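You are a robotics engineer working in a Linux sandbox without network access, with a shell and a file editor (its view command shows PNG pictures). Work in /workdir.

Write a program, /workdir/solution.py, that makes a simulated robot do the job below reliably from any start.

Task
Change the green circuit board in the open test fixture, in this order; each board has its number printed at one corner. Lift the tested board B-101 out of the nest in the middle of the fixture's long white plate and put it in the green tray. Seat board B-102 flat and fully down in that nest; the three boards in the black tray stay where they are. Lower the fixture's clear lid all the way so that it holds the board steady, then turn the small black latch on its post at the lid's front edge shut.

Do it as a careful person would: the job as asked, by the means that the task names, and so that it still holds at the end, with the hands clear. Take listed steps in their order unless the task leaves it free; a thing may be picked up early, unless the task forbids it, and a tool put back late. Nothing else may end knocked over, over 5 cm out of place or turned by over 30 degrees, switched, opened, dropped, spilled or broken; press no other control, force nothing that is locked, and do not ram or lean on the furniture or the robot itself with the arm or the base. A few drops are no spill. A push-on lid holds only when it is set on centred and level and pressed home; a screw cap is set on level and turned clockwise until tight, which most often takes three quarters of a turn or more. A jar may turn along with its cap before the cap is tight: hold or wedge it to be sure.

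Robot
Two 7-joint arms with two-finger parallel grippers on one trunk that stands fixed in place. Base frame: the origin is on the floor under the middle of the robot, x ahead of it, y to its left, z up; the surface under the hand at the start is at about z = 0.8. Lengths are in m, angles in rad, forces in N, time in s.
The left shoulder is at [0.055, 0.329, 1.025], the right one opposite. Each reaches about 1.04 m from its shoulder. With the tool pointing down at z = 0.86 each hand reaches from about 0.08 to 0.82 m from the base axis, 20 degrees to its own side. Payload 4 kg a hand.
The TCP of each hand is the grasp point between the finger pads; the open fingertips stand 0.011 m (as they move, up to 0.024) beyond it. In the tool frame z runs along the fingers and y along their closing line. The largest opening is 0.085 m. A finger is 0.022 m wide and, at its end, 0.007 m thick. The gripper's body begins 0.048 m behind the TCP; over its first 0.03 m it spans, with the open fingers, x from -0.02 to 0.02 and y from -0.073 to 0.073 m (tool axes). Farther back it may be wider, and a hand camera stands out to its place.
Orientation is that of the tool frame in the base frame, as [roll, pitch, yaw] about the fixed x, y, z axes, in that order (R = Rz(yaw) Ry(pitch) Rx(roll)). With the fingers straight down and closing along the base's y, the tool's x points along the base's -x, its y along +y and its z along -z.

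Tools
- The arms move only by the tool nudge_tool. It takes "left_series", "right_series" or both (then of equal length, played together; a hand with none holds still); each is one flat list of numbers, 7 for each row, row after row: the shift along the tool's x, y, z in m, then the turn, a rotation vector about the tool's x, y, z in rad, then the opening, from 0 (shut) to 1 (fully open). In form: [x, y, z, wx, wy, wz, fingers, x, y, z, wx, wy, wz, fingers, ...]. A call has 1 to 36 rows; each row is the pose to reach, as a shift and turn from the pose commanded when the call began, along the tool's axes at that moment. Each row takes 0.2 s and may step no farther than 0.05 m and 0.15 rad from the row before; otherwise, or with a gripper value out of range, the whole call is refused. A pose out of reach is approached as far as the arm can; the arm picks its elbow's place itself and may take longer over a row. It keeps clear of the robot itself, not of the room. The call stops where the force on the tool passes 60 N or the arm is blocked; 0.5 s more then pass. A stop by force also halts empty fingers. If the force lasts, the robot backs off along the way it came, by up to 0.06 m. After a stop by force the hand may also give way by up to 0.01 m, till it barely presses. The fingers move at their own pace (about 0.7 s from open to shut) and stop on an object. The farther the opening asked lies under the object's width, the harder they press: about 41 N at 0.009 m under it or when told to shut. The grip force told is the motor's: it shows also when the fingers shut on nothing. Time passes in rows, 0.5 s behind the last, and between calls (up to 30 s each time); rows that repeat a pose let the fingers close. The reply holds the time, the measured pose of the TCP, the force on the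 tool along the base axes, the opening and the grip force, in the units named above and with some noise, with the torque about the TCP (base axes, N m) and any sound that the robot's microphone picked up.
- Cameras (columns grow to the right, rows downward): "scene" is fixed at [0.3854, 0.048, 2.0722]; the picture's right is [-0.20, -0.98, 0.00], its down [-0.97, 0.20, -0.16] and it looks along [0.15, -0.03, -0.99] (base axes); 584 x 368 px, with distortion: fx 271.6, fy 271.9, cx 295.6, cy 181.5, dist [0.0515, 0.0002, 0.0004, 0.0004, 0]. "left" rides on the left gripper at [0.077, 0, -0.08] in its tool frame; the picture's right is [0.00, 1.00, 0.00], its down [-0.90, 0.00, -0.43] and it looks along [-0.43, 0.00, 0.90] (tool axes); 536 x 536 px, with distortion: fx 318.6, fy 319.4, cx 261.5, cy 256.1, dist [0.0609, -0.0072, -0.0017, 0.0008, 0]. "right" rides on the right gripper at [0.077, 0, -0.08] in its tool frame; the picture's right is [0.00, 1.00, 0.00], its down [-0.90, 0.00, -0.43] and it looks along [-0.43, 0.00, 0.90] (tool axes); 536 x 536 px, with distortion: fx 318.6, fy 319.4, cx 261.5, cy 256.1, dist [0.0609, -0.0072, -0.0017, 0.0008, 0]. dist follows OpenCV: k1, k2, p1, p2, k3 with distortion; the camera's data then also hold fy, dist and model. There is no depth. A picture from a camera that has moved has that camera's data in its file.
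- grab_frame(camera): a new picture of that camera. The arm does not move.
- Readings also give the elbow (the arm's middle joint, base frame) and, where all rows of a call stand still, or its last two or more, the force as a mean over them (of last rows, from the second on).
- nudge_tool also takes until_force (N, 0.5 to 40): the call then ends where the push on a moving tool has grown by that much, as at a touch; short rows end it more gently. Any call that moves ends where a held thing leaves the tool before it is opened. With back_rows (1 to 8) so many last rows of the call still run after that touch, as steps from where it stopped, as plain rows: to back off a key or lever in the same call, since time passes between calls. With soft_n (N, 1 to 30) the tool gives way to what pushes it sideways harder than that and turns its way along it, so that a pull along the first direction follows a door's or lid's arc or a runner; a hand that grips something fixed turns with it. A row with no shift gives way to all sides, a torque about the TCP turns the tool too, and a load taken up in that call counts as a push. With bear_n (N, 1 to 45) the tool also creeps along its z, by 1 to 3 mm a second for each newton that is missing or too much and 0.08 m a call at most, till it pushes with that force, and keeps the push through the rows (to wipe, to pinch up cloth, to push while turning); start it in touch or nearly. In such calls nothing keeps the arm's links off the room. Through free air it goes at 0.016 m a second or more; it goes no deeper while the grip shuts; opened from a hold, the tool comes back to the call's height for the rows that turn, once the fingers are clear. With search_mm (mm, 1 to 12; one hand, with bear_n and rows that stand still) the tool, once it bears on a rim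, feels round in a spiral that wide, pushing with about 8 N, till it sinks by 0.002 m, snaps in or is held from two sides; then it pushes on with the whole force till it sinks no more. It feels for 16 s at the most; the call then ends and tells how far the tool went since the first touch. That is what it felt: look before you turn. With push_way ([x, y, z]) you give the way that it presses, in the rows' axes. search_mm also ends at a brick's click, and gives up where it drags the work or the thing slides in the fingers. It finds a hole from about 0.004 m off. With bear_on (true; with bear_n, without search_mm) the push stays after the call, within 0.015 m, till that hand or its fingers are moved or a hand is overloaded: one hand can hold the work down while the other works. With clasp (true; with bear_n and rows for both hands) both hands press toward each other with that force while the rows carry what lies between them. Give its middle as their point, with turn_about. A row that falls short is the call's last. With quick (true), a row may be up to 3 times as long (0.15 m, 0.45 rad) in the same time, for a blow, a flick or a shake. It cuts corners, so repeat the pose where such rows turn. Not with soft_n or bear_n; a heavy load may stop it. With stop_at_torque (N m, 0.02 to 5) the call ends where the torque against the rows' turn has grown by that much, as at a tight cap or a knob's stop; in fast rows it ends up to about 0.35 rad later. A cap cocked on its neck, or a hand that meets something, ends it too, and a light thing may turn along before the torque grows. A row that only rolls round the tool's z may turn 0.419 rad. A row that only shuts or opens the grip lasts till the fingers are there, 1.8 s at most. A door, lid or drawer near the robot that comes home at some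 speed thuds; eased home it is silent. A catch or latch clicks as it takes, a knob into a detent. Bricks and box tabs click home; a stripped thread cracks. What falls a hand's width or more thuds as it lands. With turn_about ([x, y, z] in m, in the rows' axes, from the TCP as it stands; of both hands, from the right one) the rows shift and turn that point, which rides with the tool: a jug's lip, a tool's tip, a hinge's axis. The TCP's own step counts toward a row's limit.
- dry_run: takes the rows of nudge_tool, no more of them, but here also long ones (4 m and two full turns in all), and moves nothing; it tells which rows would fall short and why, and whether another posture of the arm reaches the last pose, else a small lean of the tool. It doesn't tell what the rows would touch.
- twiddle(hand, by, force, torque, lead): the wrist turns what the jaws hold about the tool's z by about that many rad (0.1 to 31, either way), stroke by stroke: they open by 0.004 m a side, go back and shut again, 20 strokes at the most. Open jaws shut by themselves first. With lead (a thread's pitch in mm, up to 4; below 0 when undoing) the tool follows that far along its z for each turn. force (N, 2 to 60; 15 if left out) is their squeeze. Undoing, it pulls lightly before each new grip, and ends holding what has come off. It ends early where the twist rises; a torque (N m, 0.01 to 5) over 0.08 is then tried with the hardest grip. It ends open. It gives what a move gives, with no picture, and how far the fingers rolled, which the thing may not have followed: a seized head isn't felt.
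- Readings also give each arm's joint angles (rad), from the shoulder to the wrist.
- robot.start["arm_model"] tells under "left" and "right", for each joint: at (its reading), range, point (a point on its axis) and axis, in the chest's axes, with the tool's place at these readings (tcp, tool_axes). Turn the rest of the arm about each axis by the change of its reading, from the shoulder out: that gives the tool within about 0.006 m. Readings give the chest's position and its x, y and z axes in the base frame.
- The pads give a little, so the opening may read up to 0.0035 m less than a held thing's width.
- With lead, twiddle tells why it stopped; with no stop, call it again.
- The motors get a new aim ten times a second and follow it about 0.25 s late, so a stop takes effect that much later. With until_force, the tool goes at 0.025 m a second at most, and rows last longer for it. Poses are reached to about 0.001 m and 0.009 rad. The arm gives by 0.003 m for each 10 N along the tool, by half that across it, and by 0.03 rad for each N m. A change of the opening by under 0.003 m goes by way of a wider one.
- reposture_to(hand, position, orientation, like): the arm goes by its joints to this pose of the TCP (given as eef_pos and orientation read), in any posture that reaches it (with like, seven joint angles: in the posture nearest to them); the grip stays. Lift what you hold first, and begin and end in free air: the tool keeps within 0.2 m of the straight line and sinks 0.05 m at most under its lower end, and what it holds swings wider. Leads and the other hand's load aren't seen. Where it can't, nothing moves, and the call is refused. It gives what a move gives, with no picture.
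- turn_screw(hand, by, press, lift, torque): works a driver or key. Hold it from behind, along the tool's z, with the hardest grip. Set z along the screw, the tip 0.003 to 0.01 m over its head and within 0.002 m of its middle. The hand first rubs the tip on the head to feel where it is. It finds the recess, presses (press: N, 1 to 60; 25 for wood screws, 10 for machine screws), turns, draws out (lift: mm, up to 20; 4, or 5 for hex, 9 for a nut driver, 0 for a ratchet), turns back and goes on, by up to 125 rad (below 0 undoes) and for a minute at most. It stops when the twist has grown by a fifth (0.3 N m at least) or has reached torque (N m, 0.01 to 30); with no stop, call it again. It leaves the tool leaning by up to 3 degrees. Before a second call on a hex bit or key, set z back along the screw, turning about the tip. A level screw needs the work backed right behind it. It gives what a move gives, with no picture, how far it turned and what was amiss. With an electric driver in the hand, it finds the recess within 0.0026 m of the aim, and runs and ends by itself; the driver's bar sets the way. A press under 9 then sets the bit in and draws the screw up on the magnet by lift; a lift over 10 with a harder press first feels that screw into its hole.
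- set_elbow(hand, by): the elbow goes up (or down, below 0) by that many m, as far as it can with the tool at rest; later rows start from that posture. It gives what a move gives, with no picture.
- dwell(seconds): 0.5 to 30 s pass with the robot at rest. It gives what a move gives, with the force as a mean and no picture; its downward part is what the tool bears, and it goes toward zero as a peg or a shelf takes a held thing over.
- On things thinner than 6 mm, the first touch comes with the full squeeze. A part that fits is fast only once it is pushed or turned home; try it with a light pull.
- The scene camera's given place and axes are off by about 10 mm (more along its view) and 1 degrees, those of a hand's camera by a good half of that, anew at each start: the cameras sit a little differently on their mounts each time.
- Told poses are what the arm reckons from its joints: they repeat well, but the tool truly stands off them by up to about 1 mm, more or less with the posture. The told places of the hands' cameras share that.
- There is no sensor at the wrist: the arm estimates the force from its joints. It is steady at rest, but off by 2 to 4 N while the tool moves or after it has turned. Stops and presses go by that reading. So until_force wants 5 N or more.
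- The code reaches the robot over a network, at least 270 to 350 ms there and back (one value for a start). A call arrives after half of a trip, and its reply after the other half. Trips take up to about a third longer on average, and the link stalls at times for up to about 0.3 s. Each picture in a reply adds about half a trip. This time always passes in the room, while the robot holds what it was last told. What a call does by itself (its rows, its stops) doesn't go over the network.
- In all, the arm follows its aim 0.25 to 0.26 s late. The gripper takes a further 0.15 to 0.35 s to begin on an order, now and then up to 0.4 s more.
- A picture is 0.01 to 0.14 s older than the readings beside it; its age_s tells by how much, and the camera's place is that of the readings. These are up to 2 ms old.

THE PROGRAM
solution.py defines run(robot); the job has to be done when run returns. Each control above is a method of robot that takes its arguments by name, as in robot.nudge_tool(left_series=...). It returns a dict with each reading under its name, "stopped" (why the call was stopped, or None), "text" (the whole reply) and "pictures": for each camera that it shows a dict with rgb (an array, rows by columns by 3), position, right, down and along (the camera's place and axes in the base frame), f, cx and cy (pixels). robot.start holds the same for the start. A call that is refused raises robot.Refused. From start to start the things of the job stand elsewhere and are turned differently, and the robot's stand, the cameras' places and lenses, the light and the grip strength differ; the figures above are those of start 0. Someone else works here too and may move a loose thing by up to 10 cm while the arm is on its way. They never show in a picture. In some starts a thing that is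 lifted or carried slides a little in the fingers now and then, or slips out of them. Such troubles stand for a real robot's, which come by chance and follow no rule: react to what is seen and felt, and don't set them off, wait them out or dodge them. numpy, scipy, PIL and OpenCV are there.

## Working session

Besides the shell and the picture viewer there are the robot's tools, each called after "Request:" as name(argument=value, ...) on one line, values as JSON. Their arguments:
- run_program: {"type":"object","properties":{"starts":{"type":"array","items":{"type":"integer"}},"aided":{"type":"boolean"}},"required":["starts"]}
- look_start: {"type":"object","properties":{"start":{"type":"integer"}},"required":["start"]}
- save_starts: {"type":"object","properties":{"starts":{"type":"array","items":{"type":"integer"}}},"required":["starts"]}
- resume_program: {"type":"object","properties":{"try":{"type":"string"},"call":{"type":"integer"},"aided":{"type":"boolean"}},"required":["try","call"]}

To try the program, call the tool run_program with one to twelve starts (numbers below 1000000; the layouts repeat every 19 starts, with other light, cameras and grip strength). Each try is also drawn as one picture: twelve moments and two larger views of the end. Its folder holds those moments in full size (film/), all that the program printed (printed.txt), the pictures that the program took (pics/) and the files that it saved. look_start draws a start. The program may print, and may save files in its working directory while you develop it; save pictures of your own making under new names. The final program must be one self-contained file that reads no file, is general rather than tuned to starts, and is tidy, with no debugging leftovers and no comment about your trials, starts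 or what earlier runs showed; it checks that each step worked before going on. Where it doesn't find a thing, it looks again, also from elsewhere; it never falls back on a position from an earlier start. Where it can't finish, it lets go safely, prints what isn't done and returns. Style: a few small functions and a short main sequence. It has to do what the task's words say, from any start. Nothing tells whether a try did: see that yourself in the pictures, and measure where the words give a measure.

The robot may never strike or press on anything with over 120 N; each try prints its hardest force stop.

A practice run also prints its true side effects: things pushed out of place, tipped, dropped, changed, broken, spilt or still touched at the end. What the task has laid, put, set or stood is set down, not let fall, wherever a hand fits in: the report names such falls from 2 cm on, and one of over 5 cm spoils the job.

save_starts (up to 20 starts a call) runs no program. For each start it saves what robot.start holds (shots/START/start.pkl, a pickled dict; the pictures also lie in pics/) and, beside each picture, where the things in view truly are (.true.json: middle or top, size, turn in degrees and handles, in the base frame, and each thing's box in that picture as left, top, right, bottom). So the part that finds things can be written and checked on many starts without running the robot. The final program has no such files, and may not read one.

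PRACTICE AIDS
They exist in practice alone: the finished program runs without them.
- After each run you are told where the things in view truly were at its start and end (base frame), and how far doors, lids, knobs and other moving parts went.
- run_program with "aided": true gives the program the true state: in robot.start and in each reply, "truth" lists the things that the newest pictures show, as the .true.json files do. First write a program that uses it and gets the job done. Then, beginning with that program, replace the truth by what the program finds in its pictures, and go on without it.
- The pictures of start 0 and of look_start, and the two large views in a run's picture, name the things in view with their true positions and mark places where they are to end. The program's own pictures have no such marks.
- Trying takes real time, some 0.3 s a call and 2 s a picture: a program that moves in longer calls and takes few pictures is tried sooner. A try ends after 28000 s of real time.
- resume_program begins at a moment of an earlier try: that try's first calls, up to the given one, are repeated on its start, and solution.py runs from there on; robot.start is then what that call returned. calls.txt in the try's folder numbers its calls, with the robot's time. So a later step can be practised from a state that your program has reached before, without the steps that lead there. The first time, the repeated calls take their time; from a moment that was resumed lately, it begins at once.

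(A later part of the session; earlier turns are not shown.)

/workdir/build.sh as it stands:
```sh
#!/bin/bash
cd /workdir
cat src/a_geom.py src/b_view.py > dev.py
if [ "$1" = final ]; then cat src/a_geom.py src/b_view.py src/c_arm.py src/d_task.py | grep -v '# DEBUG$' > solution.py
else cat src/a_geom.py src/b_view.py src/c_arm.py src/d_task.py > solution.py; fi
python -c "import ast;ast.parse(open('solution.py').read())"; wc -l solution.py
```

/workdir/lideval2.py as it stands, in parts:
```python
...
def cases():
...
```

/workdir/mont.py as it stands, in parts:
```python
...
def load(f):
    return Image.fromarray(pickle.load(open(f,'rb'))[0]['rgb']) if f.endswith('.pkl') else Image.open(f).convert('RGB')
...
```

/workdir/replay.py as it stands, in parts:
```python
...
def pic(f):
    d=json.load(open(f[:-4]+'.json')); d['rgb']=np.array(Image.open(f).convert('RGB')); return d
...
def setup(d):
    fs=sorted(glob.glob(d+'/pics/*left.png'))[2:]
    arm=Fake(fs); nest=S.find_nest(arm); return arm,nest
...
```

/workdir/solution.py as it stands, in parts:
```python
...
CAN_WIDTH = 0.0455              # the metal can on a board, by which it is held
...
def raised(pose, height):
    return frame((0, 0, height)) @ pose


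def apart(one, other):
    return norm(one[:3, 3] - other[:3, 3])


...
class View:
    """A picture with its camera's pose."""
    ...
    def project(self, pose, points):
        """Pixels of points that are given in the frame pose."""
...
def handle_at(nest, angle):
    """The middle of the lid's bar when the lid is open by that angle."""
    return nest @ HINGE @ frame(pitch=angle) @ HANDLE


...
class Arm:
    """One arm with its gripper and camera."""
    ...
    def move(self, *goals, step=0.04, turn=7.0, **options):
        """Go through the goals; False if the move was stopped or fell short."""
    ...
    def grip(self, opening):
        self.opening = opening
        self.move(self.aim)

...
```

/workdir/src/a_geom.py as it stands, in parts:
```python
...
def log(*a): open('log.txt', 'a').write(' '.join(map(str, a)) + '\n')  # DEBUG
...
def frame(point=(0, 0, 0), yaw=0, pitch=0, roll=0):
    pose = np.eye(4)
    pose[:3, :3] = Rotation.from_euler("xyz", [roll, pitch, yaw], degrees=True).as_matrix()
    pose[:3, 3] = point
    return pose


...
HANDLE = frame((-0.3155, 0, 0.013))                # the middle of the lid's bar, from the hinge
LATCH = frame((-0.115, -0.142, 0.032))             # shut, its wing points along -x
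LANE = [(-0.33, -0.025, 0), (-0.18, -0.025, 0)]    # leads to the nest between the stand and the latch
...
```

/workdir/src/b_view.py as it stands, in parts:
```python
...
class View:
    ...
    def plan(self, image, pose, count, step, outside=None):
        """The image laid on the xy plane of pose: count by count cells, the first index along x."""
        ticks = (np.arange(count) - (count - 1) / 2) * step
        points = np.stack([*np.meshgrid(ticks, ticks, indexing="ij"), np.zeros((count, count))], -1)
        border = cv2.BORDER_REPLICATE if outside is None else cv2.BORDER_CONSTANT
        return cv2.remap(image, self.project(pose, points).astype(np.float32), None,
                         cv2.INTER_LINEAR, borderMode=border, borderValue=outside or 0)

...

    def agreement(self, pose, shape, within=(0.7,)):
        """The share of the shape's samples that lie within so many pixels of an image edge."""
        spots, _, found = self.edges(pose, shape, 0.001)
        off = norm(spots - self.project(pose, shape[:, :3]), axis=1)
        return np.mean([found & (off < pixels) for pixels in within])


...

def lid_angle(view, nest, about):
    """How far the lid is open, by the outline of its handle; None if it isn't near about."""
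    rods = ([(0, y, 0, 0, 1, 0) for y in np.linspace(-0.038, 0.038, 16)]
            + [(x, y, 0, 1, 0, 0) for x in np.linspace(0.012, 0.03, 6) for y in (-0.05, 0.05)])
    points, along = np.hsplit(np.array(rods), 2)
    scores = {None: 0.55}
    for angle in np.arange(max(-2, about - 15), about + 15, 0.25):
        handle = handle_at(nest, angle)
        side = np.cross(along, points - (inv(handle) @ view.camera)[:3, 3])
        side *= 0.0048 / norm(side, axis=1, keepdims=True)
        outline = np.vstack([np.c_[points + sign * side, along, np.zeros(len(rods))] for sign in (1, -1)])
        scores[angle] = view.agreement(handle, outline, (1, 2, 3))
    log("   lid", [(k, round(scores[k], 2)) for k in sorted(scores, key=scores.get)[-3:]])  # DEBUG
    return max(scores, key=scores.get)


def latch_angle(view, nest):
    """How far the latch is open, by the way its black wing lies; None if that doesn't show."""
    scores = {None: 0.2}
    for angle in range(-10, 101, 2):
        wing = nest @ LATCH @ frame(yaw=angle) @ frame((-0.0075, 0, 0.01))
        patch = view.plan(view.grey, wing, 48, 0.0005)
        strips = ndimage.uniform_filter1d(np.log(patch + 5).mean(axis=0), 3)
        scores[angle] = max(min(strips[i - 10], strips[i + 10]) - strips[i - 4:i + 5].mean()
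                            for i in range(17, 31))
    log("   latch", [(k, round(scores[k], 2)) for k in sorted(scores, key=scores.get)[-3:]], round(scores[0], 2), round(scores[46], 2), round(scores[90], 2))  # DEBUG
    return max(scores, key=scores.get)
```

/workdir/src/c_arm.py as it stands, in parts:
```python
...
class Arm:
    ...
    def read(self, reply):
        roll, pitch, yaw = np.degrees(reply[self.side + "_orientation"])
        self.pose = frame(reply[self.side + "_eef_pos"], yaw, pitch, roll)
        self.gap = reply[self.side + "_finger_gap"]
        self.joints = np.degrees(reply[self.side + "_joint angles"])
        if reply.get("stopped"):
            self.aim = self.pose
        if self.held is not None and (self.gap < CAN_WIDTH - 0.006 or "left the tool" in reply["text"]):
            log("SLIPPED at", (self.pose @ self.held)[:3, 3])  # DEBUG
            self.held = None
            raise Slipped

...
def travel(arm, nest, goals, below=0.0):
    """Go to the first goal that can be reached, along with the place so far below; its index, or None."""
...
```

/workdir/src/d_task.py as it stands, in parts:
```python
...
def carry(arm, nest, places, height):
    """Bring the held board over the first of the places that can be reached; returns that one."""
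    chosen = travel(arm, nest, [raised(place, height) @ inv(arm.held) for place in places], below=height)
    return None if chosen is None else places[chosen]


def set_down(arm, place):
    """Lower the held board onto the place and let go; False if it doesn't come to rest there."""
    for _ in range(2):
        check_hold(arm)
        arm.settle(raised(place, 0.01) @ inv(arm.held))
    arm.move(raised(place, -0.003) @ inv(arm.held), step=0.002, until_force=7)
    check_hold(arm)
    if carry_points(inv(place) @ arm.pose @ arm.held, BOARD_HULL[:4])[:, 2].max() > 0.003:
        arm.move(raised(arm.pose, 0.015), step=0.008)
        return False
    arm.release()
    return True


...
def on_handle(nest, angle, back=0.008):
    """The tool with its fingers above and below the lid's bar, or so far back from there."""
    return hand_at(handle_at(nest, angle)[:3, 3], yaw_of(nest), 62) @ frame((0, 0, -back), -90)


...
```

View /tmp/lid.png

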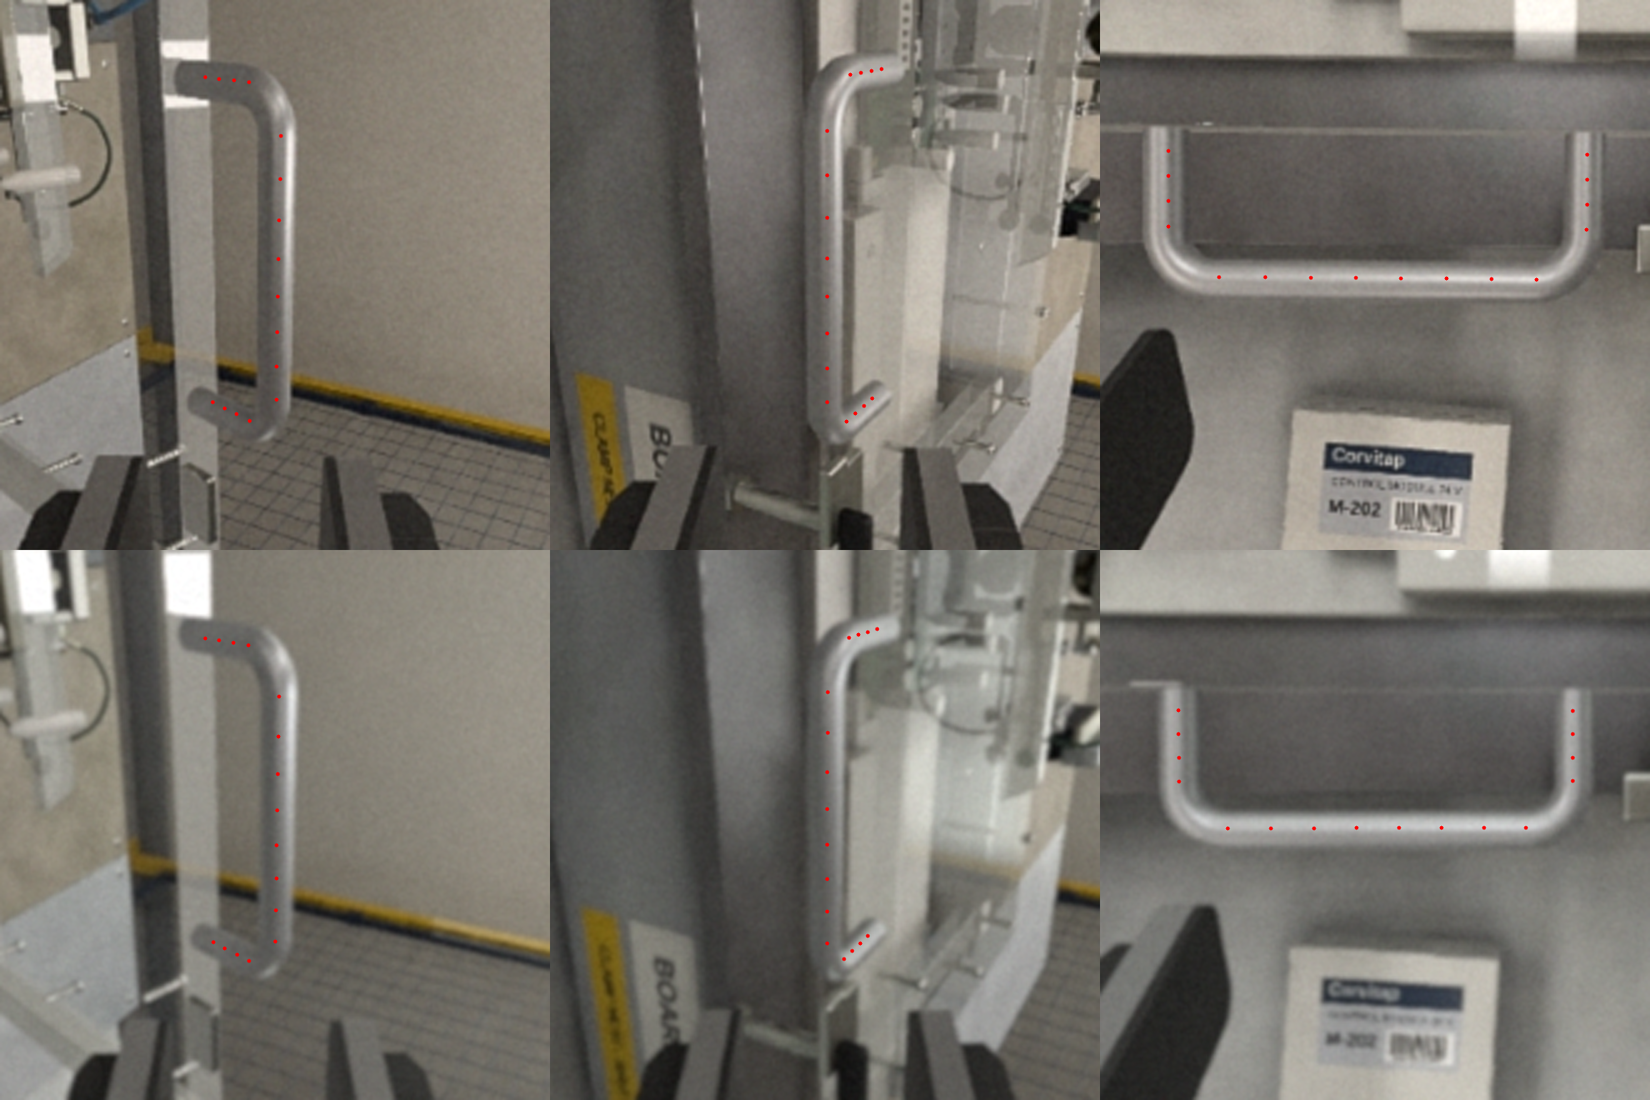

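Request:
resume_program(try="runs/028_start16", call=37, aided=true)

```text
start 16: the program ran to its end; ended at 74 s after 1 calls; force stops 0; side effects: fixture lid is still touched; picture: runs/029_start16/film.png
truly, at the start (base frame, m): circuit board middle [0.742, 0.127, 0.909], turned 90.0 degrees; green tray top [0.284, -0.087, 0.803], turned -128.0 degrees; circuit board middle [0.363, 0.098, 0.809], turned 165.0 degrees; board nest top [0.742, 0.127, 0.9], turned 90.0 degrees; acrylic fixture lid middle [0.889, 0.119, 1.099], turned to 72.0 degrees (shut 0.0, open 72.0); lid latch middle [0.627, -0.016, 0.936], turned to 90.0 degrees (shut 0.0, open 90.0); module cover middle [0.548, 0.299, 0.979], turned 90.0 degrees; electronics module middle [0.54, 0.299, 0.971], turned 90.0 degrees; circuit board middle [0.474, -0.435, 0.813], turned 87.0 degrees; module cover middle [0.52, 0.435, 0.818], turned 93.0 degrees; grey case cover middle [0.5, -0.235, 0.806], turned 94.0 degrees; programming plug middle [0.45, 0.545, 0.847], turned 90.0 degrees; electronics module middle [0.512, 0.435, 0.81], turned 93.0 degrees; circuit board middle [0.567, -0.435, 0.813], turned 93.0 degrees; board tray middle [0.52, -0.495, 0.811], turned 90.0 degrees; programming lead middle [0.572, 0.473, 0.813]
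truly, at the end (base frame, m): circuit board middle [0.742, 0.127, 0.909], turned 90.0 degrees; green tray top [0.284, -0.087, 0.803], turned -128.0 degrees; circuit board middle [0.363, 0.098, 0.809], turned 165.0 degrees; board nest top [0.742, 0.127, 0.9], turned 90.0 degrees; acrylic fixture lid middle [0.812, 0.119, 1.057], turned to 44.6 degrees (shut 0.0, open 72.0); lid latch middle [0.627, -0.016, 0.936], turned to 90.0 degrees (shut 0.0, open 90.0); sprung pressure fingers middle [0.795, 0.117, 1.055], slid to -0.0 (shut 0.0, open 0.003); air cylinder barrel middle [0.918, 0.123, 1.016], turned to -21.5 degrees (shut 0.0, open -40.0); white nest plate middle [0.742, 0.113, 0.9], turned 90.0 degrees; tray-side clamp lever middle [0.76, -0.165, 0.955], turned to -0.0 degrees (shut 0.0, open 58.0); tray-side clamp arm middle [0.76, -0.144, 0.915], turned to 0.0 degrees (shut 0.0, open 90.0); module cover middle [0.548, 0.299, 0.979], turned 90.0 degrees; electronics module middle [0.54, 0.299, 0.971], turned 90.0 degrees; circuit board middle [0.567, -0.435, 0.813], turned 93.0 degrees; air cylinder rod middle [1.006, 0.119, 0.952], slid to 0.0312 (shut 0.0, open 0.06); circuit board middle [0.474, -0.435, 0.813], turned 87.0 degrees
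truly, parts that move: acrylic fixture lid turns from 0 (shut) to 72 (open) degrees: 72 at the start, 44.6 to 72 on the way, 44.6 at the end; lid latch turns from 0 (shut) to 90 (open) degrees: 90 at the start, 90 to 90 on the way, 90 at the end; tray-side clamp lever turns from 0 (shut) to 58 (open) degrees: -0 at the start, -0 to -0 on the way, -0 at the end; tray-side clamp arm turns from 0 (shut) to 90 (open) degrees: 0 at the start, 0 to 0 on the way, 0 at the end; sprung pressure fingers slides from 0 (shut) to 3 (open) mm: -0 at the start, -0 to -0 on the way, -0 at the end; console-side clamp lever turns from 0 (shut) to 58 (open) degrees: -0 at the start, -0 to -0 on the way, -0 at the end; console-side clamp arm turns from 0 (shut) to 90 (open) degrees: 0 at the start, 0 to 0 on the way, 0 at the end; air cylinder barrel turns from 0 (shut) to -40 (open) degrees: -34.5 at the start, -34.5 to -21.5 on the way, -21.5 at the end
clock: 70.6
left_eef_pos: [0.8397, 0.0688, 1.227]
left_orientation: [2.058, 0.002, 1.576]
left_contact_force: [-2.3, 1.3, 1.6]
left_mean force: [-0.42, 0.87, 0.85]
left_wrist_torque: [-0.39, -0.18, -0.1]
left_finger_gap: 0.0099
left_grip_force: 18.6
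left_joint angles: [0.539, 0.653, 0.148, 0.876, -2.602, -0.675, 0.841]
left_elbow: [0.2831, 0.2029, 1.3579]
right_eef_pos: [0.57, -0.3601, 1.1499]
right_orientation: [3.14, -0.433, 0.004]
right_contact_force: [-0.5, 1.3, 3.6]
right_mean force: [-0.5, 1.63, 3.64]
right_wrist_torque: [-0.38, 0.04, -0.54]
right_finger_gap: 0.0851
right_grip_force: 0.0
right_joint angles: [-0.105, 0.161, -0.028, 1.44, -0.031, 1.108, 0.091]
right_elbow: [0.1261, -0.3418, 1.44]
left joints allow a turn about the tool's z of: [2.443, -4.014]
chest position: [-0.0001, 0.0001, 1.0249]
chest axes: [[1.0, 0.0, 0.0001], [0.0, 1.0, 0.0], [-0.0001, 0.0, 1.0]]
stopped in row 10 (left hand): the held thing left the tool; the commanded pose is now the measured one
clock: 73.5
left_eef_pos: [0.7148, 0.0691, 1.1527]
left_orientation: [2.073, 0.0, 1.571]
left_contact_force: [-6.3, 1.2, -0.5]
left_wrist_torque: [-0.21, 0.01, 0.15]
left_finger_gap: 0.0096
left_grip_force: 18.6
left_joint angles: [0.904, 0.429, 0.463, 1.524, -2.267, -0.412, 0.328]
left_elbow: [0.175, 0.194, 1.4061]
right_eef_pos: [0.57, -0.36, 1.1498]
right_orientation: [3.14, -0.433, 0.004]
right_contact_force: [0.6, -0.5, 4.2]
right_wrist_torque: [-0.24, 0.47, -0.16]
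right_finger_gap: 0.0851
right_grip_force: 0.0
right_joint angles: [-0.105, 0.161, -0.028, 1.44, -0.031, 1.108, 0.091]
right_elbow: [0.1261, -0.3418, 1.44]
left joints allow a turn about the tool's z of: [2.967, -4.014]
chest position: [-0.0002, 0.0001, 1.0249]
chest axes: [[1.0, 0.0, 0.0002], [0.0, 1.0, 0.0], [-0.0002, 0.0, 1.0]]
stopped in row 10 (left hand): the held thing left the tool; the commanded pose is now the measured one
```

```bash
cd /workdir && cp final_027.py solution.py && cat > lideval3.py <<'EOF'
import pickle,sys,numpy as np, solution as S, cv2
from scipy import ndimage
from numpy.linalg import inv,norm
from lideval2 import cases
C=cases()
R=0.012
def rods(kind):
    bar=[(0,y,0,0,1,0) for y in np.linspace(-0.036,0.036,16)]
    def side(s):
        bend=[(R-R*np.cos(a), s*(0.05-R+R*np.sin(a)),0,np.sin(a),s*np.cos(a),0) for a in np.linspace(0.4,1.4,6)]
        leg=[(x,s*0.05,0,1,0,0) for x in np.linspace(0.013,0.031,10)]
        return bend+leg
    return np.array(bar+side(1)+side(-1))
def scores(view,nest,about,blur,soft,comb,rad=0.0048):
    g=cv2.GaussianBlur(view.grey,(0,0),blur)
    slope=np.gradient(g,axis=1)+1j*np.gradient(g,axis=0)
    field=slope**2/(abs(slope)**2+(soft*g+0.3)**2)
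    points,along=np.hsplit(rods(0),2)
    out={}
    for angle in np.arange(max(-2, about - 15), about + 15, 0.25):
        h=S.handle_at(nest,angle)
        side=np.cross(along,points-(inv(h)@view.camera)[:3,3]); side*=rad/norm(side,axis=1,keepdims=True)
        P=points+np.array([side,-side])
        px=view.project(h,P); way=(view.project(h,P+1e-4*along)-px)@(1,1j); way/=abs(way)
        f=ndimage.map_coordinates(field,[px[...,1],px[...,0]],order=1)
        s=-(f*way.conj()**2).real
        parts=s.reshape(2,3,16).mean(axis=(0,2))
        out[angle]=comb(parts)
    return out
def main(blur,soft,comb,rad=0.0048,verbose=False):
    R_={}
    for name,about,true,nest,mount,p in C:
        v=S.View(p,mount); sc=scores(v,nest,0 if about=='top' else about,blur,soft,comb,rad)
        b=max(sc,key=sc.get); far=max(x for k,x in sc.items() if abs(k-true)>1.5)
        R_.setdefault((about,true),[]).append((b,sc[b],far))
    print('blur',blur,'soft',soft,comb.__name__,rad)
    neg=max(np.array(r)[:,1].max() for k,r in R_.items() if k not in((70,72),(0,0),('top',0)))
    for k in ((70,72),(0,0),('top',0)):
        r=np.array(R_[k]); print('  ',k,len(r),'angle %.2f..%.2f'%(r[:,0].min(),r[:,0].max()),'score %.2f..%.2f'%(r[:,1].min(),r[:,1].max()),'margin min %.2f'%(r[:,1]-r[:,2]).min(),'far max %.2f'%r[:,2].max())
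    print('   no handle: max %.2f'%neg)
if __name__=='__main__':
    for comb in (np.mean,np.min):
        for blur,soft in ((0.7,0.015),(0.7,0.04),(1.2,0.015)):
            main(blur,soft,comb)
EOF
time python lideval3.py
```

```text
blur 0.7 soft 0.015 mean 0.0048
   (70, 72) 29 angle 71.25..72.25 score 0.49..0.72 margin min 0.11 far max 0.39
   (0, 0) 8 angle -0.25..0.75 score 0.55..0.65 margin min 0.15 far max 0.43
   ('top', 0) 50 angle -0.25..0.75 score 0.76..0.92 margin min 0.07 far max 0.72
   no handle: max 0.42
blur 0.7 soft 0.04 mean 0.0048
   (70, 72) 29 angle 71.25..72.25 score 0.36..0.58 margin min 0.02 far max 0.36
   (0, 0) 8 angle -0.25..0.75 score 0.43..0.58 margin min 0.12 far max 0.34
   ('top', 0) 50 angle 0.00..0.75 score 0.62..0.80 margin min 0.07 far max 0.58
   no handle: max 0.33
blur 1.2 soft 0.015 mean 0.0048
   (70, 72) 29 angle 71.50..72.25 score 0.49..0.67 margin min 0.11 far max 0.40
   (0, 0) 8 angle 0.00..0.75 score 0.55..0.60 margin min 0.13 far max 0.42
   ('top', 0) 50 angle -0.25..0.75 score 0.77..0.92 margin min 0.07 far max 0.73
   no handle: max 0.41
blur 0.7 soft 0.015 min 0.0048
   (70, 72) 29 angle 62.00..73.00 score 0.18..0.45 margin min 0.00 far max 0.22
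   (0, 0) 8 angle 0.00..1.50 score 0.30..0.44 margin min 0.01 far max 0.34
   ('top', 0) 50 angle -0.25..0.50 score 0.63..0.86 margin min 0.14 far max 0.53
   no handle: max 0.35
blur 0.7 soft 0.04 min 0.0048
   (70, 72) 29 angle 62.00..72.25 score 0.14..0.33 margin min 0.00 far max 0.18
   (0, 0) 8 angle 0.00..1.50 score 0.26..0.34 margin min 0.01 far max 0.29
   ('top', 0) 50 angle -0.50..0.50 score 0.46..0.73 margin min 0.05 far max 0.44
   no handle: max 0.24
blur 1.2 soft 0.015 min 0.0048
   (70, 72) 29 angle 62.00..73.00 score 0.13..0.41 margin min 0.00 far max 0.21
   (0, 0) 8 angle 0.50..5.75 score 0.33..0.43 margin min 0.00 far max 0.39
   ('top', 0) 50 angle -0.50..0.75 score 0.60..0.86 margin min 0.14 far max 0.52
   no handle: max 0.33
real	0m23.921s
user	0m23.429s
sys	0m0.632s
```

```bash
cd /workdir && cat > lideval4.py <<'EOF'
import lideval3 as L, numpy as np, solution as S, glob
from scipy import ndimage
from replay import setup,pic
for blur,soft,rad,R in ((0.7,0.005,0.0048,0.012),(0.7,0.005,0.0045,0.012),(0.7,0.005,0.005,0.012),(0.7,0.005,0.0048,0.010),(0.01,0.01,0.0048,0.012)):
    L.R=R; print('R',R,end=' '); L.main(blur,soft,np.mean,rad)
L.R=0.012
neg=[]
for d in sorted(glob.glob('runs/027_start*')):
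    arm,nest=setup(d)
    for f in sorted(glob.glob(d+'/pics/*left.png'))[2:12]:
        v=S.View(pic(f),arm.mount); u=v.project(S.handle_at(nest,0),np.zeros(3))
        if (u>60).all() and (u<476).all(): neg.append(max(L.scores(v,nest,0,0.7,0.005,np.mean).values()))
print('top views with the lid open',len(neg),np.round(np.percentile(neg,[50,90,100]),2))
res=[]
for name,about,true,nest,mount,p in L.C:
    if about=='top':
        view=S.View(p,mount); sc={}
        for angle in range(-10, 101, 2):
            wing = nest @ S.LATCH @ S.frame(yaw=angle) @ S.frame((-0.0075, 0, 0.01))
            patch = view.plan(view.grey, wing, 48, 0.0005)
            strips = ndimage.uniform_filter1d(np.log(patch + 5).mean(axis=0), 3)
            sc[angle] = max(min(strips[i - 10], strips[i + 10]) - strips[i - 4:i + 5].mean() for i in range(17, 31))
        b=max(sc,key=sc.get); res.append((b,sc[b],max(x for k,x in sc.items() if abs(k-b)>20)))
r=np.array(res)
for m in (r[:,0]>45,r[:,0]<=45): print('latch',m.sum(),r[m].min(0).round(2),r[m].max(0).round(2))
EOF
python lideval4.py
```

```text
R 0.012 blur 0.7 soft 0.005 mean 0.0048
   (70, 72) 29 angle 71.25..72.25 score 0.56..0.76 margin min 0.15 far max 0.41
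   (0, 0) 8 angle -0.25..0.75 score 0.56..0.67 margin min 0.15 far max 0.47
   ('top', 0) 50 angle -0.25..0.75 score 0.81..0.95 margin min 0.08 far max 0.78
   no handle: max 0.54
R 0.012 blur 0.7 soft 0.005 mean 0.0045
   (70, 72) 29 angle 71.25..72.50 score 0.57..0.72 margin min 0.16 far max 0.43
   (0, 0) 8 angle 0.00..0.75 score 0.58..0.69 margin min 0.17 far max 0.48
   ('top', 0) 50 angle -0.25..0.75 score 0.85..0.97 margin min 0.09 far max 0.80
   no handle: max 0.52
R 0.012 blur 0.7 soft 0.005 mean 0.005
   (70, 72) 29 angle 71.50..72.25 score 0.58..0.76 margin min 0.18 far max 0.41
   (0, 0) 8 angle -0.25..0.75 score 0.55..0.65 margin min 0.11 far max 0.46
   ('top', 0) 50 angle 0.00..0.75 score 0.76..0.94 margin min 0.05 far max 0.75
   no handle: max 0.52
R 0.01 blur 0.7 soft 0.005 mean 0.0048
   (70, 72) 29 angle 71.25..72.25 score 0.53..0.75 margin min 0.13 far max 0.42
   (0, 0) 8 angle 0.00..0.75 score 0.57..0.67 margin min 0.14 far max 0.48
   ('top', 0) 50 angle -0.25..0.50 score 0.78..0.95 margin min 0.07 far max 0.78
   no handle: max 0.55
R 0.012 blur 0.01 soft 0.01 mean 0.0048
   (70, 72) 29 angle 71.25..72.25 score 0.49..0.76 margin min 0.11 far max 0.40
   (0, 0) 8 angle -0.25..0.75 score 0.57..0.71 margin min 0.15 far max 0.45
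   ('top', 0) 50 angle 0.00..0.75 score 0.75..0.93 margin min 0.08 far max 0.73
   no handle: max 0.47
top views with the lid open 24 [0.15 0.27 0.43]
latch 29 [8.8e+01 5.4e-01 2.0e-02] [92.    0.8   0.26]
latch 21 [0.   0.74 0.08] [4.   0.93 0.34]
```

```bash
cd /workdir && grep -n "def lower_lid" -A 24 src/d_task.py; grep -n "agreement(" src/*.py; cat > /tmp/edit.py <<'EOF'
import re
def sub(f, old, new):
    t=open(f).read(); assert t.count(old)==1,(f,old); open(f,'w').write(t.replace(old,new))
t=open('src/b_view.py').read()
a=t.index('def lid_angle('); b=t.index('def latch_angle(')
t=t[:a]+'''def lid_angle(view, nest, about):
    """How far the lid is open, by edges that run along its handle's outline; None if it isn't near about."""
    grey = cv2.GaussianBlur(view.grey, (0, 0), 0.7)
    slope = np.gradient(grey, axis=1) + 1j * np.gradient(grey, axis=0)
    edges = slope ** 2 / (abs(slope) ** 2 + (0.005 * grey + 0.3) ** 2)
    points, along = np.hsplit(HANDLE_ROD, 2)
    scores = {None: 0.48}
    for angle in np.arange(max(-2, about - 15), about + 15, 0.25):
        handle = handle_at(nest, angle)
        side = np.cross(along, points - (inv(handle) @ view.camera)[:3, 3])
        outline = points + np.array([side, -side]) * ROD_RADIUS / norm(side, axis=1, keepdims=True)
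        pixels = view.project(handle, outline)
        way = (view.project(handle, outline + 1e-4 * along) - pixels) @ (1, 1j)
        seen = ndimage.map_coordinates(edges, [pixels[..., 1], pixels[..., 0]], order=1)
        scores[angle] = -np.mean(seen * np.exp(-2j * np.angle(way))).real
    return max(scores, key=scores.get)


'''+t[b:]
open('src/b_view.py','w').write(t)
sub('src/b_view.py','''    def agreement(self, pose, shape, within=(0.7,)):
        """The share of the shape's samples that lie within so many pixels of an image edge."""
        spots, _, found = self.edges(pose, shape, 0.001)
        off = norm(spots - self.project(pose, shape[:, :3]), axis=1)
        return np.mean([found & (off < pixels) for pixels in within])
''','''    def agreement(self, pose, shape):
        """The share of the shape's samples that lie on an image edge."""
        spots, _, found = self.edges(pose, shape, 0.001)
        return np.mean(found & (norm(spots - self.project(pose, shape[:, :3]), axis=1) < 0.7))
''')
sub('src/a_geom.py','''LATCH = frame(''','''HANDLE_ROD = np.array(                             # its bar, bends and legs: points and directions
    [(0, y, 0, 0, 1, 0) for y in np.linspace(-0.036, 0.036, 16)]
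    + [(0.012 - 0.012 * np.cos(a), side * (0.038 + 0.012 * np.sin(a)), 0, np.sin(a), side * np.cos(a), 0)
       for side in (1, -1) for a in np.linspace(0.4, 1.4, 6)]
    + [(x, side * 0.05, 0, 1, 0, 0) for side in (1, -1) for x in np.linspace(0.013, 0.031, 10)])
ROD_RADIUS = 0.0047
LATCH = frame(''')
EOF
python /tmp/edit.py
```

```text
289:def lower_lid(arm, nest):
290-    """Lead the lid down by its handle, and see that it lies shut."""
291-    for about in (70, 70, 85, 55, 40, 25, 10):
292-        arm.opening = 0.026
293-        arm.go_home()
294-        arm.move(on_handle(nest, about, 0.13))
295-        angle = lid_angle(arm.look(), nest, about)
296-        if angle is not None:
297-            arm.move(on_handle(nest, angle, 0.05))
298-            arm.move(on_handle(nest, angle), until_force=10)
299-            arm.grip(0.007)
300-            arc = [on_handle(nest, a) for a in np.linspace(angle, 4, 24)[1:]]
301-            if 0.008 < arm.gap < 0.013 and arm.move(*arc):
302-                arm.move(on_handle(nest, -0.6), step=0.002, until_force=12)
303-            arm.grip(0.026)
304-            back = arm.pose @ frame((0, 0, -0.055))
305-            arm.move(back, raised(back, 0.1))
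306-        angle = lid_angle(front_view(arm, nest), nest, 0)
307-        if angle is not None and angle < 1.5:
308-            return
309-    raise Trouble("the lid does not lie shut")
310-
311-
312-def on_latch(nest, angle):
313-    """The tool with its fingertips on both sides of the latch's wing."""
src/b_view.py:72:    def agreement(self, pose, shape, within=(0.7,)):
src/b_view.py:115:    return pose, view.agreement(pose, BOARD_MARKS)
src/b_view.py:215:        scores[angle] = view.agreement(handle, outline, (1, 2, 3))
src/d_task.py:41:                log("   blocks", 1000 * off[:3, 3], yaw_of(off), view.agreement(blocks, NEST_BLOCKS))  # DEBUG
src/d_task.py:42:                if view.agreement(blocks, NEST_BLOCKS) > 0.4:
```

```bash
cd /workdir && cat > /tmp/edit2.py <<'EOF'
def sub(f, old, new):
    t=open(f).read(); assert t.count(old)==1,(f,old); open(f,'w').write(t.replace(old,new))
sub('src/d_task.py','''            arc = [on_handle(nest, a) for a in np.linspace(angle, 4, 24)[1:]]
            if 0.008 < arm.gap < 0.013 and arm.move(*arc):
                arm.move(on_handle(nest, -0.6), step=0.002, until_force=12)
''','''            lead_down(arm, nest)
''')
sub('src/d_task.py','''def lower_lid(arm, nest):
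    """Lead the lid down by its handle, and see that it lies shut."""
''','''def lead_down(arm, nest):
    """Follow the lid's arc for as long as its bar is in the fingers, and ease it home."""
    for _ in range(6):
        angle = min(np.arange(0, 90, 0.25), key=lambda a: apart(on_handle(nest, a), arm.pose))
        log("   lead_down", angle, arm.gap)  # DEBUG
        if angle < 1 or not 0.008 < arm.gap < 0.013:
            return
        if arm.move(*[on_handle(nest, a) for a in (*np.arange(angle - 3, 4, -3), min(angle, 4))]):
            arm.move(on_handle(nest, -0.6), step=0.002, until_force=12)


def lower_lid(arm, nest):
    """Take the lid by its handle, lead it down and see that it lies shut."""
''')
EOF
python /tmp/edit2.py && ./build.sh && python - <<'EOF'
import numpy as np, solution as S
from lideval2 import cases
R={}
for name,about,true,nest,mount,p in cases():
    a=S.lid_angle(S.View(p,mount),nest,0 if about=='top' else about)
    R.setdefault((about,true),[]).append(a)
for k,v in R.items():
    f=[x for x in v if x is not None]
    print(k,len(v),'None:',v.count(None),(min(f),max(f)) if f else '')
EOF
grep -n "def log" -A8 solution.py | head -20
cat >> solution.py <<'EOF'


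def run(robot):
    import pickle
    nest, mount, _ = pickle.load(open("/workdir/runs/028_start16/lid.pkl", "rb"))
    arm = Arm(robot, "left") if "arm_model" in robot.start else None
    if arm is None:
        arm = Arm.__new__(Arm)
        arm.robot, arm.side, arm.held = robot, "left", None
        arm.read(robot.start)
    arm.opening, arm.mount, arm.aim = 0.007, mount, on_handle(nest, 71.75)
    arc = [on_handle(nest, a) for a in np.linspace(71.75, 4, 24)[1:]]
    print(arm.move(*arc))
    lead_down(arm, nest)
    print(arm.gap, (arm.pose - on_handle(nest, 0))[:3, 3])
    arm.grip(0.026)
    back = arm.pose @ frame((0, 0, -0.055))
    arm.move(back, raised(back, 0.1))
EOF
```

```text
949 solution.py
(0, 72) 8 None: 5 (np.float64(11.25), np.float64(11.75))
(20, 72) 8 None: 8 
(40, 72) 8 None: 8 
(55, 72) 8 None: 8 
(70, 72) 29 None: 0 (np.float64(71.25), np.float64(72.25))
(0, 0) 8 None: 0 (np.float64(-0.25), np.float64(0.75))
(20, 0) 8 None: 8 
(40, 0) 8 None: 8 
(55, 0) 8 None: 8 
(70, 0) 8 None: 8 
('top', 0) 50 None: 0 (np.float64(-0.25), np.float64(0.75))
26:def log(*a): open('log.txt', 'a').write(' '.join(map(str, a)) + '\n')  # DEBUG
27-class Trouble(Exception):
28-    """A step cannot be finished."""
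29-
30-
31-class Slipped(Exception):
32-    """The board has left the fingers."""
33-
34-
```

Request:
resume_program(try="runs/028_start16", call=37, aided=true)

```text
start 16: the program ran to its end; ended at 86 s after 6 calls; force stops 0; side effects: none; picture: runs/030_start16/film.png
truly, at the start (base frame, m): circuit board middle [0.742, 0.127, 0.909], turned 90.0 degrees; green tray top [0.284, -0.087, 0.803], turned -128.0 degrees; circuit board middle [0.363, 0.098, 0.809], turned 165.0 degrees; board nest top [0.742, 0.127, 0.9], turned 90.0 degrees; acrylic fixture lid middle [0.889, 0.119, 1.099], turned to 72.0 degrees (shut 0.0, open 72.0); lid latch middle [0.627, -0.016, 0.936], turned to 90.0 degrees (shut 0.0, open 90.0); module cover middle [0.548, 0.299, 0.979], turned 90.0 degrees; electronics module middle [0.54, 0.299, 0.971], turned 90.0 degrees; circuit board middle [0.474, -0.435, 0.813], turned 87.0 degrees; module cover middle [0.52, 0.435, 0.818], turned 93.0 degrees; grey case cover middle [0.5, -0.235, 0.806], turned 94.0 degrees; programming plug middle [0.45, 0.545, 0.847], turned 90.0 degrees; electronics module middle [0.512, 0.435, 0.81], turned 93.0 degrees; circuit board middle [0.567, -0.435, 0.813], turned 93.0 degrees; board tray middle [0.52, -0.495, 0.811], turned 90.0 degrees; programming lead middle [0.572, 0.473, 0.813]
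truly, at the end (base frame, m): circuit board middle [0.742, 0.127, 0.909], turned 90.0 degrees; green tray top [0.284, -0.087, 0.803], turned -128.0 degrees; circuit board middle [0.363, 0.098, 0.809], turned 165.0 degrees; board nest top [0.742, 0.127, 0.9], turned 90.0 degrees; acrylic fixture lid middle [0.751, 0.119, 0.931], turned to -0.0 degrees (shut 0.0, open 72.0); lid latch middle [0.627, -0.016, 0.936], turned to 90.0 degrees (shut 0.0, open 90.0); sprung pressure fingers middle [0.741, 0.117, 0.919], slid to 0.0014 (shut 0.0, open 0.003); white nest plate middle [0.742, 0.113, 0.9], turned 90.0 degrees; module cover middle [0.548, 0.299, 0.979], turned 90.0 degrees; module cover middle [0.505, 0.085, 0.818], turned 86.0 degrees; electronics module middle [0.54, 0.299, 0.971], turned 90.0 degrees; electronics module middle [0.497, 0.086, 0.81], turned 86.0 degrees; air cylinder barrel middle [0.854, 0.123, 0.95], turned to 0.0 degrees (shut 0.0, open -40.0); tray-side clamp lever middle [0.76, -0.165, 0.955], turned to -0.0 degrees (shut 0.0, open 58.0); tray-side clamp arm middle [0.76, -0.144, 0.915], turned to 0.0 degrees (shut 0.0, open 90.0); grey module case middle [0.497, -0.12, 0.807], turned 90.0 degrees
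truly, parts that move: acrylic fixture lid turns from 0 (shut) to 72 (open) degrees: 72 at the start, -0 to 72 on the way, -0 at the end; lid latch turns from 0 (shut) to 90 (open) degrees: 90 at the start, 90 to 90 on the way, 90 at the end; sprung pressure fingers slides from 0 (shut) to 3 (open) mm: -0 at the start, -0 to 1.4 on the way, 1.4 at the end; air cylinder barrel turns from 0 (shut) to -40 (open) degrees: -34.4 at the start, -34.4 to 0 on the way, 0 at the end; tray-side clamp lever turns from 0 (shut) to 58 (open) degrees: -0 at the start, -0 to -0 on the way, -0 at the end; tray-side clamp arm turns from 0 (shut) to 90 (open) degrees: 0 at the start, 0 to 0 on the way, 0 at the end; console-side clamp arm turns from 0 (shut) to 90 (open) degrees: 0 at the start, 0 to 0 on the way, 0 at the end
True
0.0096 [ 0.00169244 -0.00108275 -0.00012236]
```

```bash
cd /workdir && ./build.sh && cat >> solution.py <<'EOF'


def run(robot):
    import pickle
    nest, mount, _ = pickle.load(open("/workdir/runs/028_start16/lid.pkl", "rb"))
    arm = Arm.__new__(Arm)
    arm.robot, arm.side, arm.held = robot, "left", None
    arm.read(robot.start)
    arm.opening, arm.mount, arm.aim = 0.007, mount, arm.pose
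    print(robot.start["stopped"], arm.gap, (arm.pose - on_handle(nest, 0))[:3, 3])
    lead_down(arm, nest)
    print(arm.gap, (arm.pose - on_handle(nest, 0))[:3, 3])
    arm.grip(0.026)
    back = arm.pose @ frame((0, 0, -0.055))
    arm.move(back, raised(back, 0.1))
EOF
```

```text
949 solution.py
```

Request:
resume_program(try="runs/028_start16", call=38, aided=true)

```text
start 16: the program ran to its end; ended at 86 s after 4 calls; force stops 0; side effects: none; picture: runs/031_start16/film.png
truly, at the start (base frame, m): circuit board middle [0.742, 0.127, 0.909], turned 90.0 degrees; green tray top [0.284, -0.087, 0.803], turned -128.0 degrees; circuit board middle [0.363, 0.098, 0.809], turned 165.0 degrees; board nest top [0.742, 0.127, 0.9], turned 90.0 degrees; acrylic fixture lid middle [0.889, 0.119, 1.099], turned to 72.0 degrees (shut 0.0, open 72.0); lid latch middle [0.627, -0.016, 0.936], turned to 90.0 degrees (shut 0.0, open 90.0); module cover middle [0.548, 0.299, 0.979], turned 90.0 degrees; electronics module middle [0.54, 0.299, 0.971], turned 90.0 degrees; circuit board middle [0.474, -0.435, 0.813], turned 87.0 degrees; module cover middle [0.52, 0.435, 0.818], turned 93.0 degrees; grey case cover middle [0.5, -0.235, 0.806], turned 94.0 degrees; programming plug middle [0.45, 0.545, 0.847], turned 90.0 degrees; electronics module middle [0.512, 0.435, 0.81], turned 93.0 degrees; circuit board middle [0.567, -0.435, 0.813], turned 93.0 degrees; board tray middle [0.52, -0.495, 0.811], turned 90.0 degrees; programming lead middle [0.572, 0.473, 0.813]
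truly, at the end (base frame, m): circuit board middle [0.742, 0.127, 0.909], turned 90.0 degrees; green tray top [0.284, -0.087, 0.803], turned -128.0 degrees; circuit board middle [0.363, 0.098, 0.809], turned 165.0 degrees; board nest top [0.742, 0.127, 0.9], turned 90.0 degrees; acrylic fixture lid middle [0.751, 0.119, 0.931], turned to -0.0 degrees (shut 0.0, open 72.0); lid latch middle [0.627, -0.016, 0.936], turned to 90.0 degrees (shut 0.0, open 90.0); sprung pressure fingers middle [0.741, 0.117, 0.919], slid to 0.0014 (shut 0.0, open 0.003); white nest plate middle [0.742, 0.113, 0.9], turned 90.0 degrees; module cover middle [0.548, 0.299, 0.979], turned 90.0 degrees; electronics module middle [0.54, 0.299, 0.971], turned 90.0 degrees; module cover middle [0.505, 0.085, 0.818], turned 86.0 degrees; electronics module middle [0.497, 0.086, 0.81], turned 86.0 degrees; air cylinder barrel middle [0.854, 0.123, 0.95], turned to 0.0 degrees (shut 0.0, open -40.0); tray-side clamp lever middle [0.76, -0.165, 0.955], turned to -0.0 degrees (shut 0.0, open 58.0); tray-side clamp arm middle [0.76, -0.144, 0.915], turned to 0.0 degrees (shut 0.0, open 90.0); grey module case middle [0.497, -0.12, 0.807], turned 90.0 degrees
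truly, parts that move: acrylic fixture lid turns from 0 (shut) to 72 (open) degrees: 72 at the start, -0 to 72 on the way, -0 at the end; lid latch turns from 0 (shut) to 90 (open) degrees: 90 at the start, 90 to 90 on the way, 90 at the end; sprung pressure fingers slides from 0 (shut) to 3 (open) mm: -0 at the start, -0 to 1.4 on the way, 1.4 at the end; air cylinder barrel turns from 0 (shut) to -40 (open) degrees: -34.4 at the start, -34.4 to 0 on the way, 0 at the end; tray-side clamp lever turns from 0 (shut) to 58 (open) degrees: -0 at the start, -0 to -0 on the way, -0 at the end; tray-side clamp arm turns from 0 (shut) to 90 (open) degrees: 0 at the start, 0 to 0 on the way, 0 at the end; console-side clamp arm turns from 0 (shut) to 90 (open) degrees: 0 at the start, 0 to 0 on the way, 0 at the end
stopped in row 10 (left hand): the held thing left the tool; the commanded pose is now the measured one 0.0096 [ 0.10309244 -0.00128275  0.21557764]
0.0096 [ 0.00349244 -0.00088275  0.00077764]
```

```bash
cd /workdir && cat > /tmp/edit3.py <<'EOF'
def sub(f, old, new):
    t=open(f).read(); assert t.count(old)==1,(f,old); open(f,'w').write(t.replace(old,new))
sub('src/c_arm.py','''        if self.held is not None and (self.gap < CAN_WIDTH - 0.006 or "left the tool" in reply["text"]):''',
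'''        if self.held is not None and self.gap < CAN_WIDTH - 0.006:''')
sub('src/d_task.py','''    chosen = travel(arm, nest, [raised(place, height) @ inv(arm.held) for place in places], below=height)
    return None if chosen is None else places[chosen]
''','''    for _ in range(2):
        chosen = travel(arm, nest, [raised(place, height) @ inv(arm.held) for place in places], below=height)
        if chosen is not None:
            return places[chosen]
        arm.grip(0)             # after a stop, this shows whether the board is still there
    return None
''')
EOF
python /tmp/edit3.py && ./build.sh final && diff final_027.py solution.py; awk 'length > 109 {print NR": "length}' solution.py
```

```text
932 solution.py
141a142,147
> HANDLE_ROD = np.array(                             # its bar, bends and legs: points and directions
>     [(0, y, 0, 0, 1, 0) for y in np.linspace(-0.036, 0.036, 16)]
>     + [(0.012 - 0.012 * np.cos(a), side * (0.038 + 0.012 * np.sin(a)), 0, np.sin(a), side * np.cos(a), 0)
>        for side in (1, -1) for a in np.linspace(0.4, 1.4, 6)]
>     + [(x, side * 0.05, 0, 1, 0, 0) for side in (1, -1) for x in np.linspace(0.013, 0.031, 10)])
> ROD_RADIUS = 0.0047
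229,230c235,236
<     def agreement(self, pose, shape, within=(0.7,)):
<         """The share of the shape's samples that lie within so many pixels of an image edge."""
---
>     def agreement(self, pose, shape):
>         """The share of the shape's samples that lie on an image edge."""
232,233c238
<         off = norm(spots - self.project(pose, shape[:, :3]), axis=1)
<         return np.mean([found & (off < pixels) for pixels in within])
---
>         return np.mean(found & (norm(spots - self.project(pose, shape[:, :3]), axis=1) < 0.7))
359,363c364,369
<     """How far the lid is open, by the outline of its handle; None if it isn't near about."""
<     rods = ([(0, y, 0, 0, 1, 0) for y in np.linspace(-0.038, 0.038, 16)]
<             + [(x, y, 0, 1, 0, 0) for x in np.linspace(0.012, 0.03, 6) for y in (-0.05, 0.05)])
<     points, along = np.hsplit(np.array(rods), 2)
<     scores = {None: 0.55}
---
>     """How far the lid is open, by edges that run along its handle's outline; None if it isn't near about."""
>     grey = cv2.GaussianBlur(view.grey, (0, 0), 0.7)
>     slope = np.gradient(grey, axis=1) + 1j * np.gradient(grey, axis=0)
>     edges = slope ** 2 / (abs(slope) ** 2 + (0.005 * grey + 0.3) ** 2)
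>     points, along = np.hsplit(HANDLE_ROD, 2)
>     scores = {None: 0.48}
367,369c373,377
<         side *= 0.0048 / norm(side, axis=1, keepdims=True)
<         outline = np.vstack([np.c_[points + sign * side, along, np.zeros(len(rods))] for sign in (1, -1)])
<         scores[angle] = view.agreement(handle, outline, (1, 2, 3))
---
>         outline = points + np.array([side, -side]) * ROD_RADIUS / norm(side, axis=1, keepdims=True)
>         pixels = view.project(handle, outline)
>         way = (view.project(handle, outline + 1e-4 * along) - pixels) @ (1, 1j)
>         seen = ndimage.map_coordinates(edges, [pixels[..., 1], pixels[..., 0]], order=1)
>         scores[angle] = -np.mean(seen * np.exp(-2j * np.angle(way))).real
408c416
<         if self.held is not None and (self.gap < CAN_WIDTH - 0.006 or "left the tool" in reply["text"]):
---
>         if self.held is not None and self.gap < CAN_WIDTH - 0.006:
689,690c697,702
<     chosen = travel(arm, nest, [raised(place, height) @ inv(arm.held) for place in places], below=height)
<     return None if chosen is None else places[chosen]
---
>     for _ in range(2):
>         chosen = travel(arm, nest, [raised(place, height) @ inv(arm.held) for place in places], below=height)
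>         if chosen is not None:
>             return places[chosen]
>         arm.grip(0)             # after a stop, this shows whether the board is still there
>     return None
835a848,857
> def lead_down(arm, nest):
>     """Follow the lid's arc for as long as its bar is in the fingers, and ease it home."""
>     for _ in range(6):
>         angle = min(np.arange(0, 90, 0.25), key=lambda a: apart(on_handle(nest, a), arm.pose))
>         if angle < 1 or not 0.008 < arm.gap < 0.013:
>             return
>         if arm.move(*[on_handle(nest, a) for a in (*np.arange(angle - 3, 4, -3), min(angle, 4))]):
>             arm.move(on_handle(nest, -0.6), step=0.002, until_force=12)
> 
> 
837c859
<     """Lead the lid down by its handle, and see that it lies shut."""
---
>     """Take the lid by its handle, lead it down and see that it lies shut."""
847,849c869
<             arc = [on_handle(nest, a) for a in np.linspace(angle, 4, 24)[1:]]
<             if 0.008 < arm.gap < 0.013 and arm.move(*arc):
<                 arm.move(on_handle(nest, -0.6), step=0.002, until_force=12)
---
>             lead_down(arm, nest)
```

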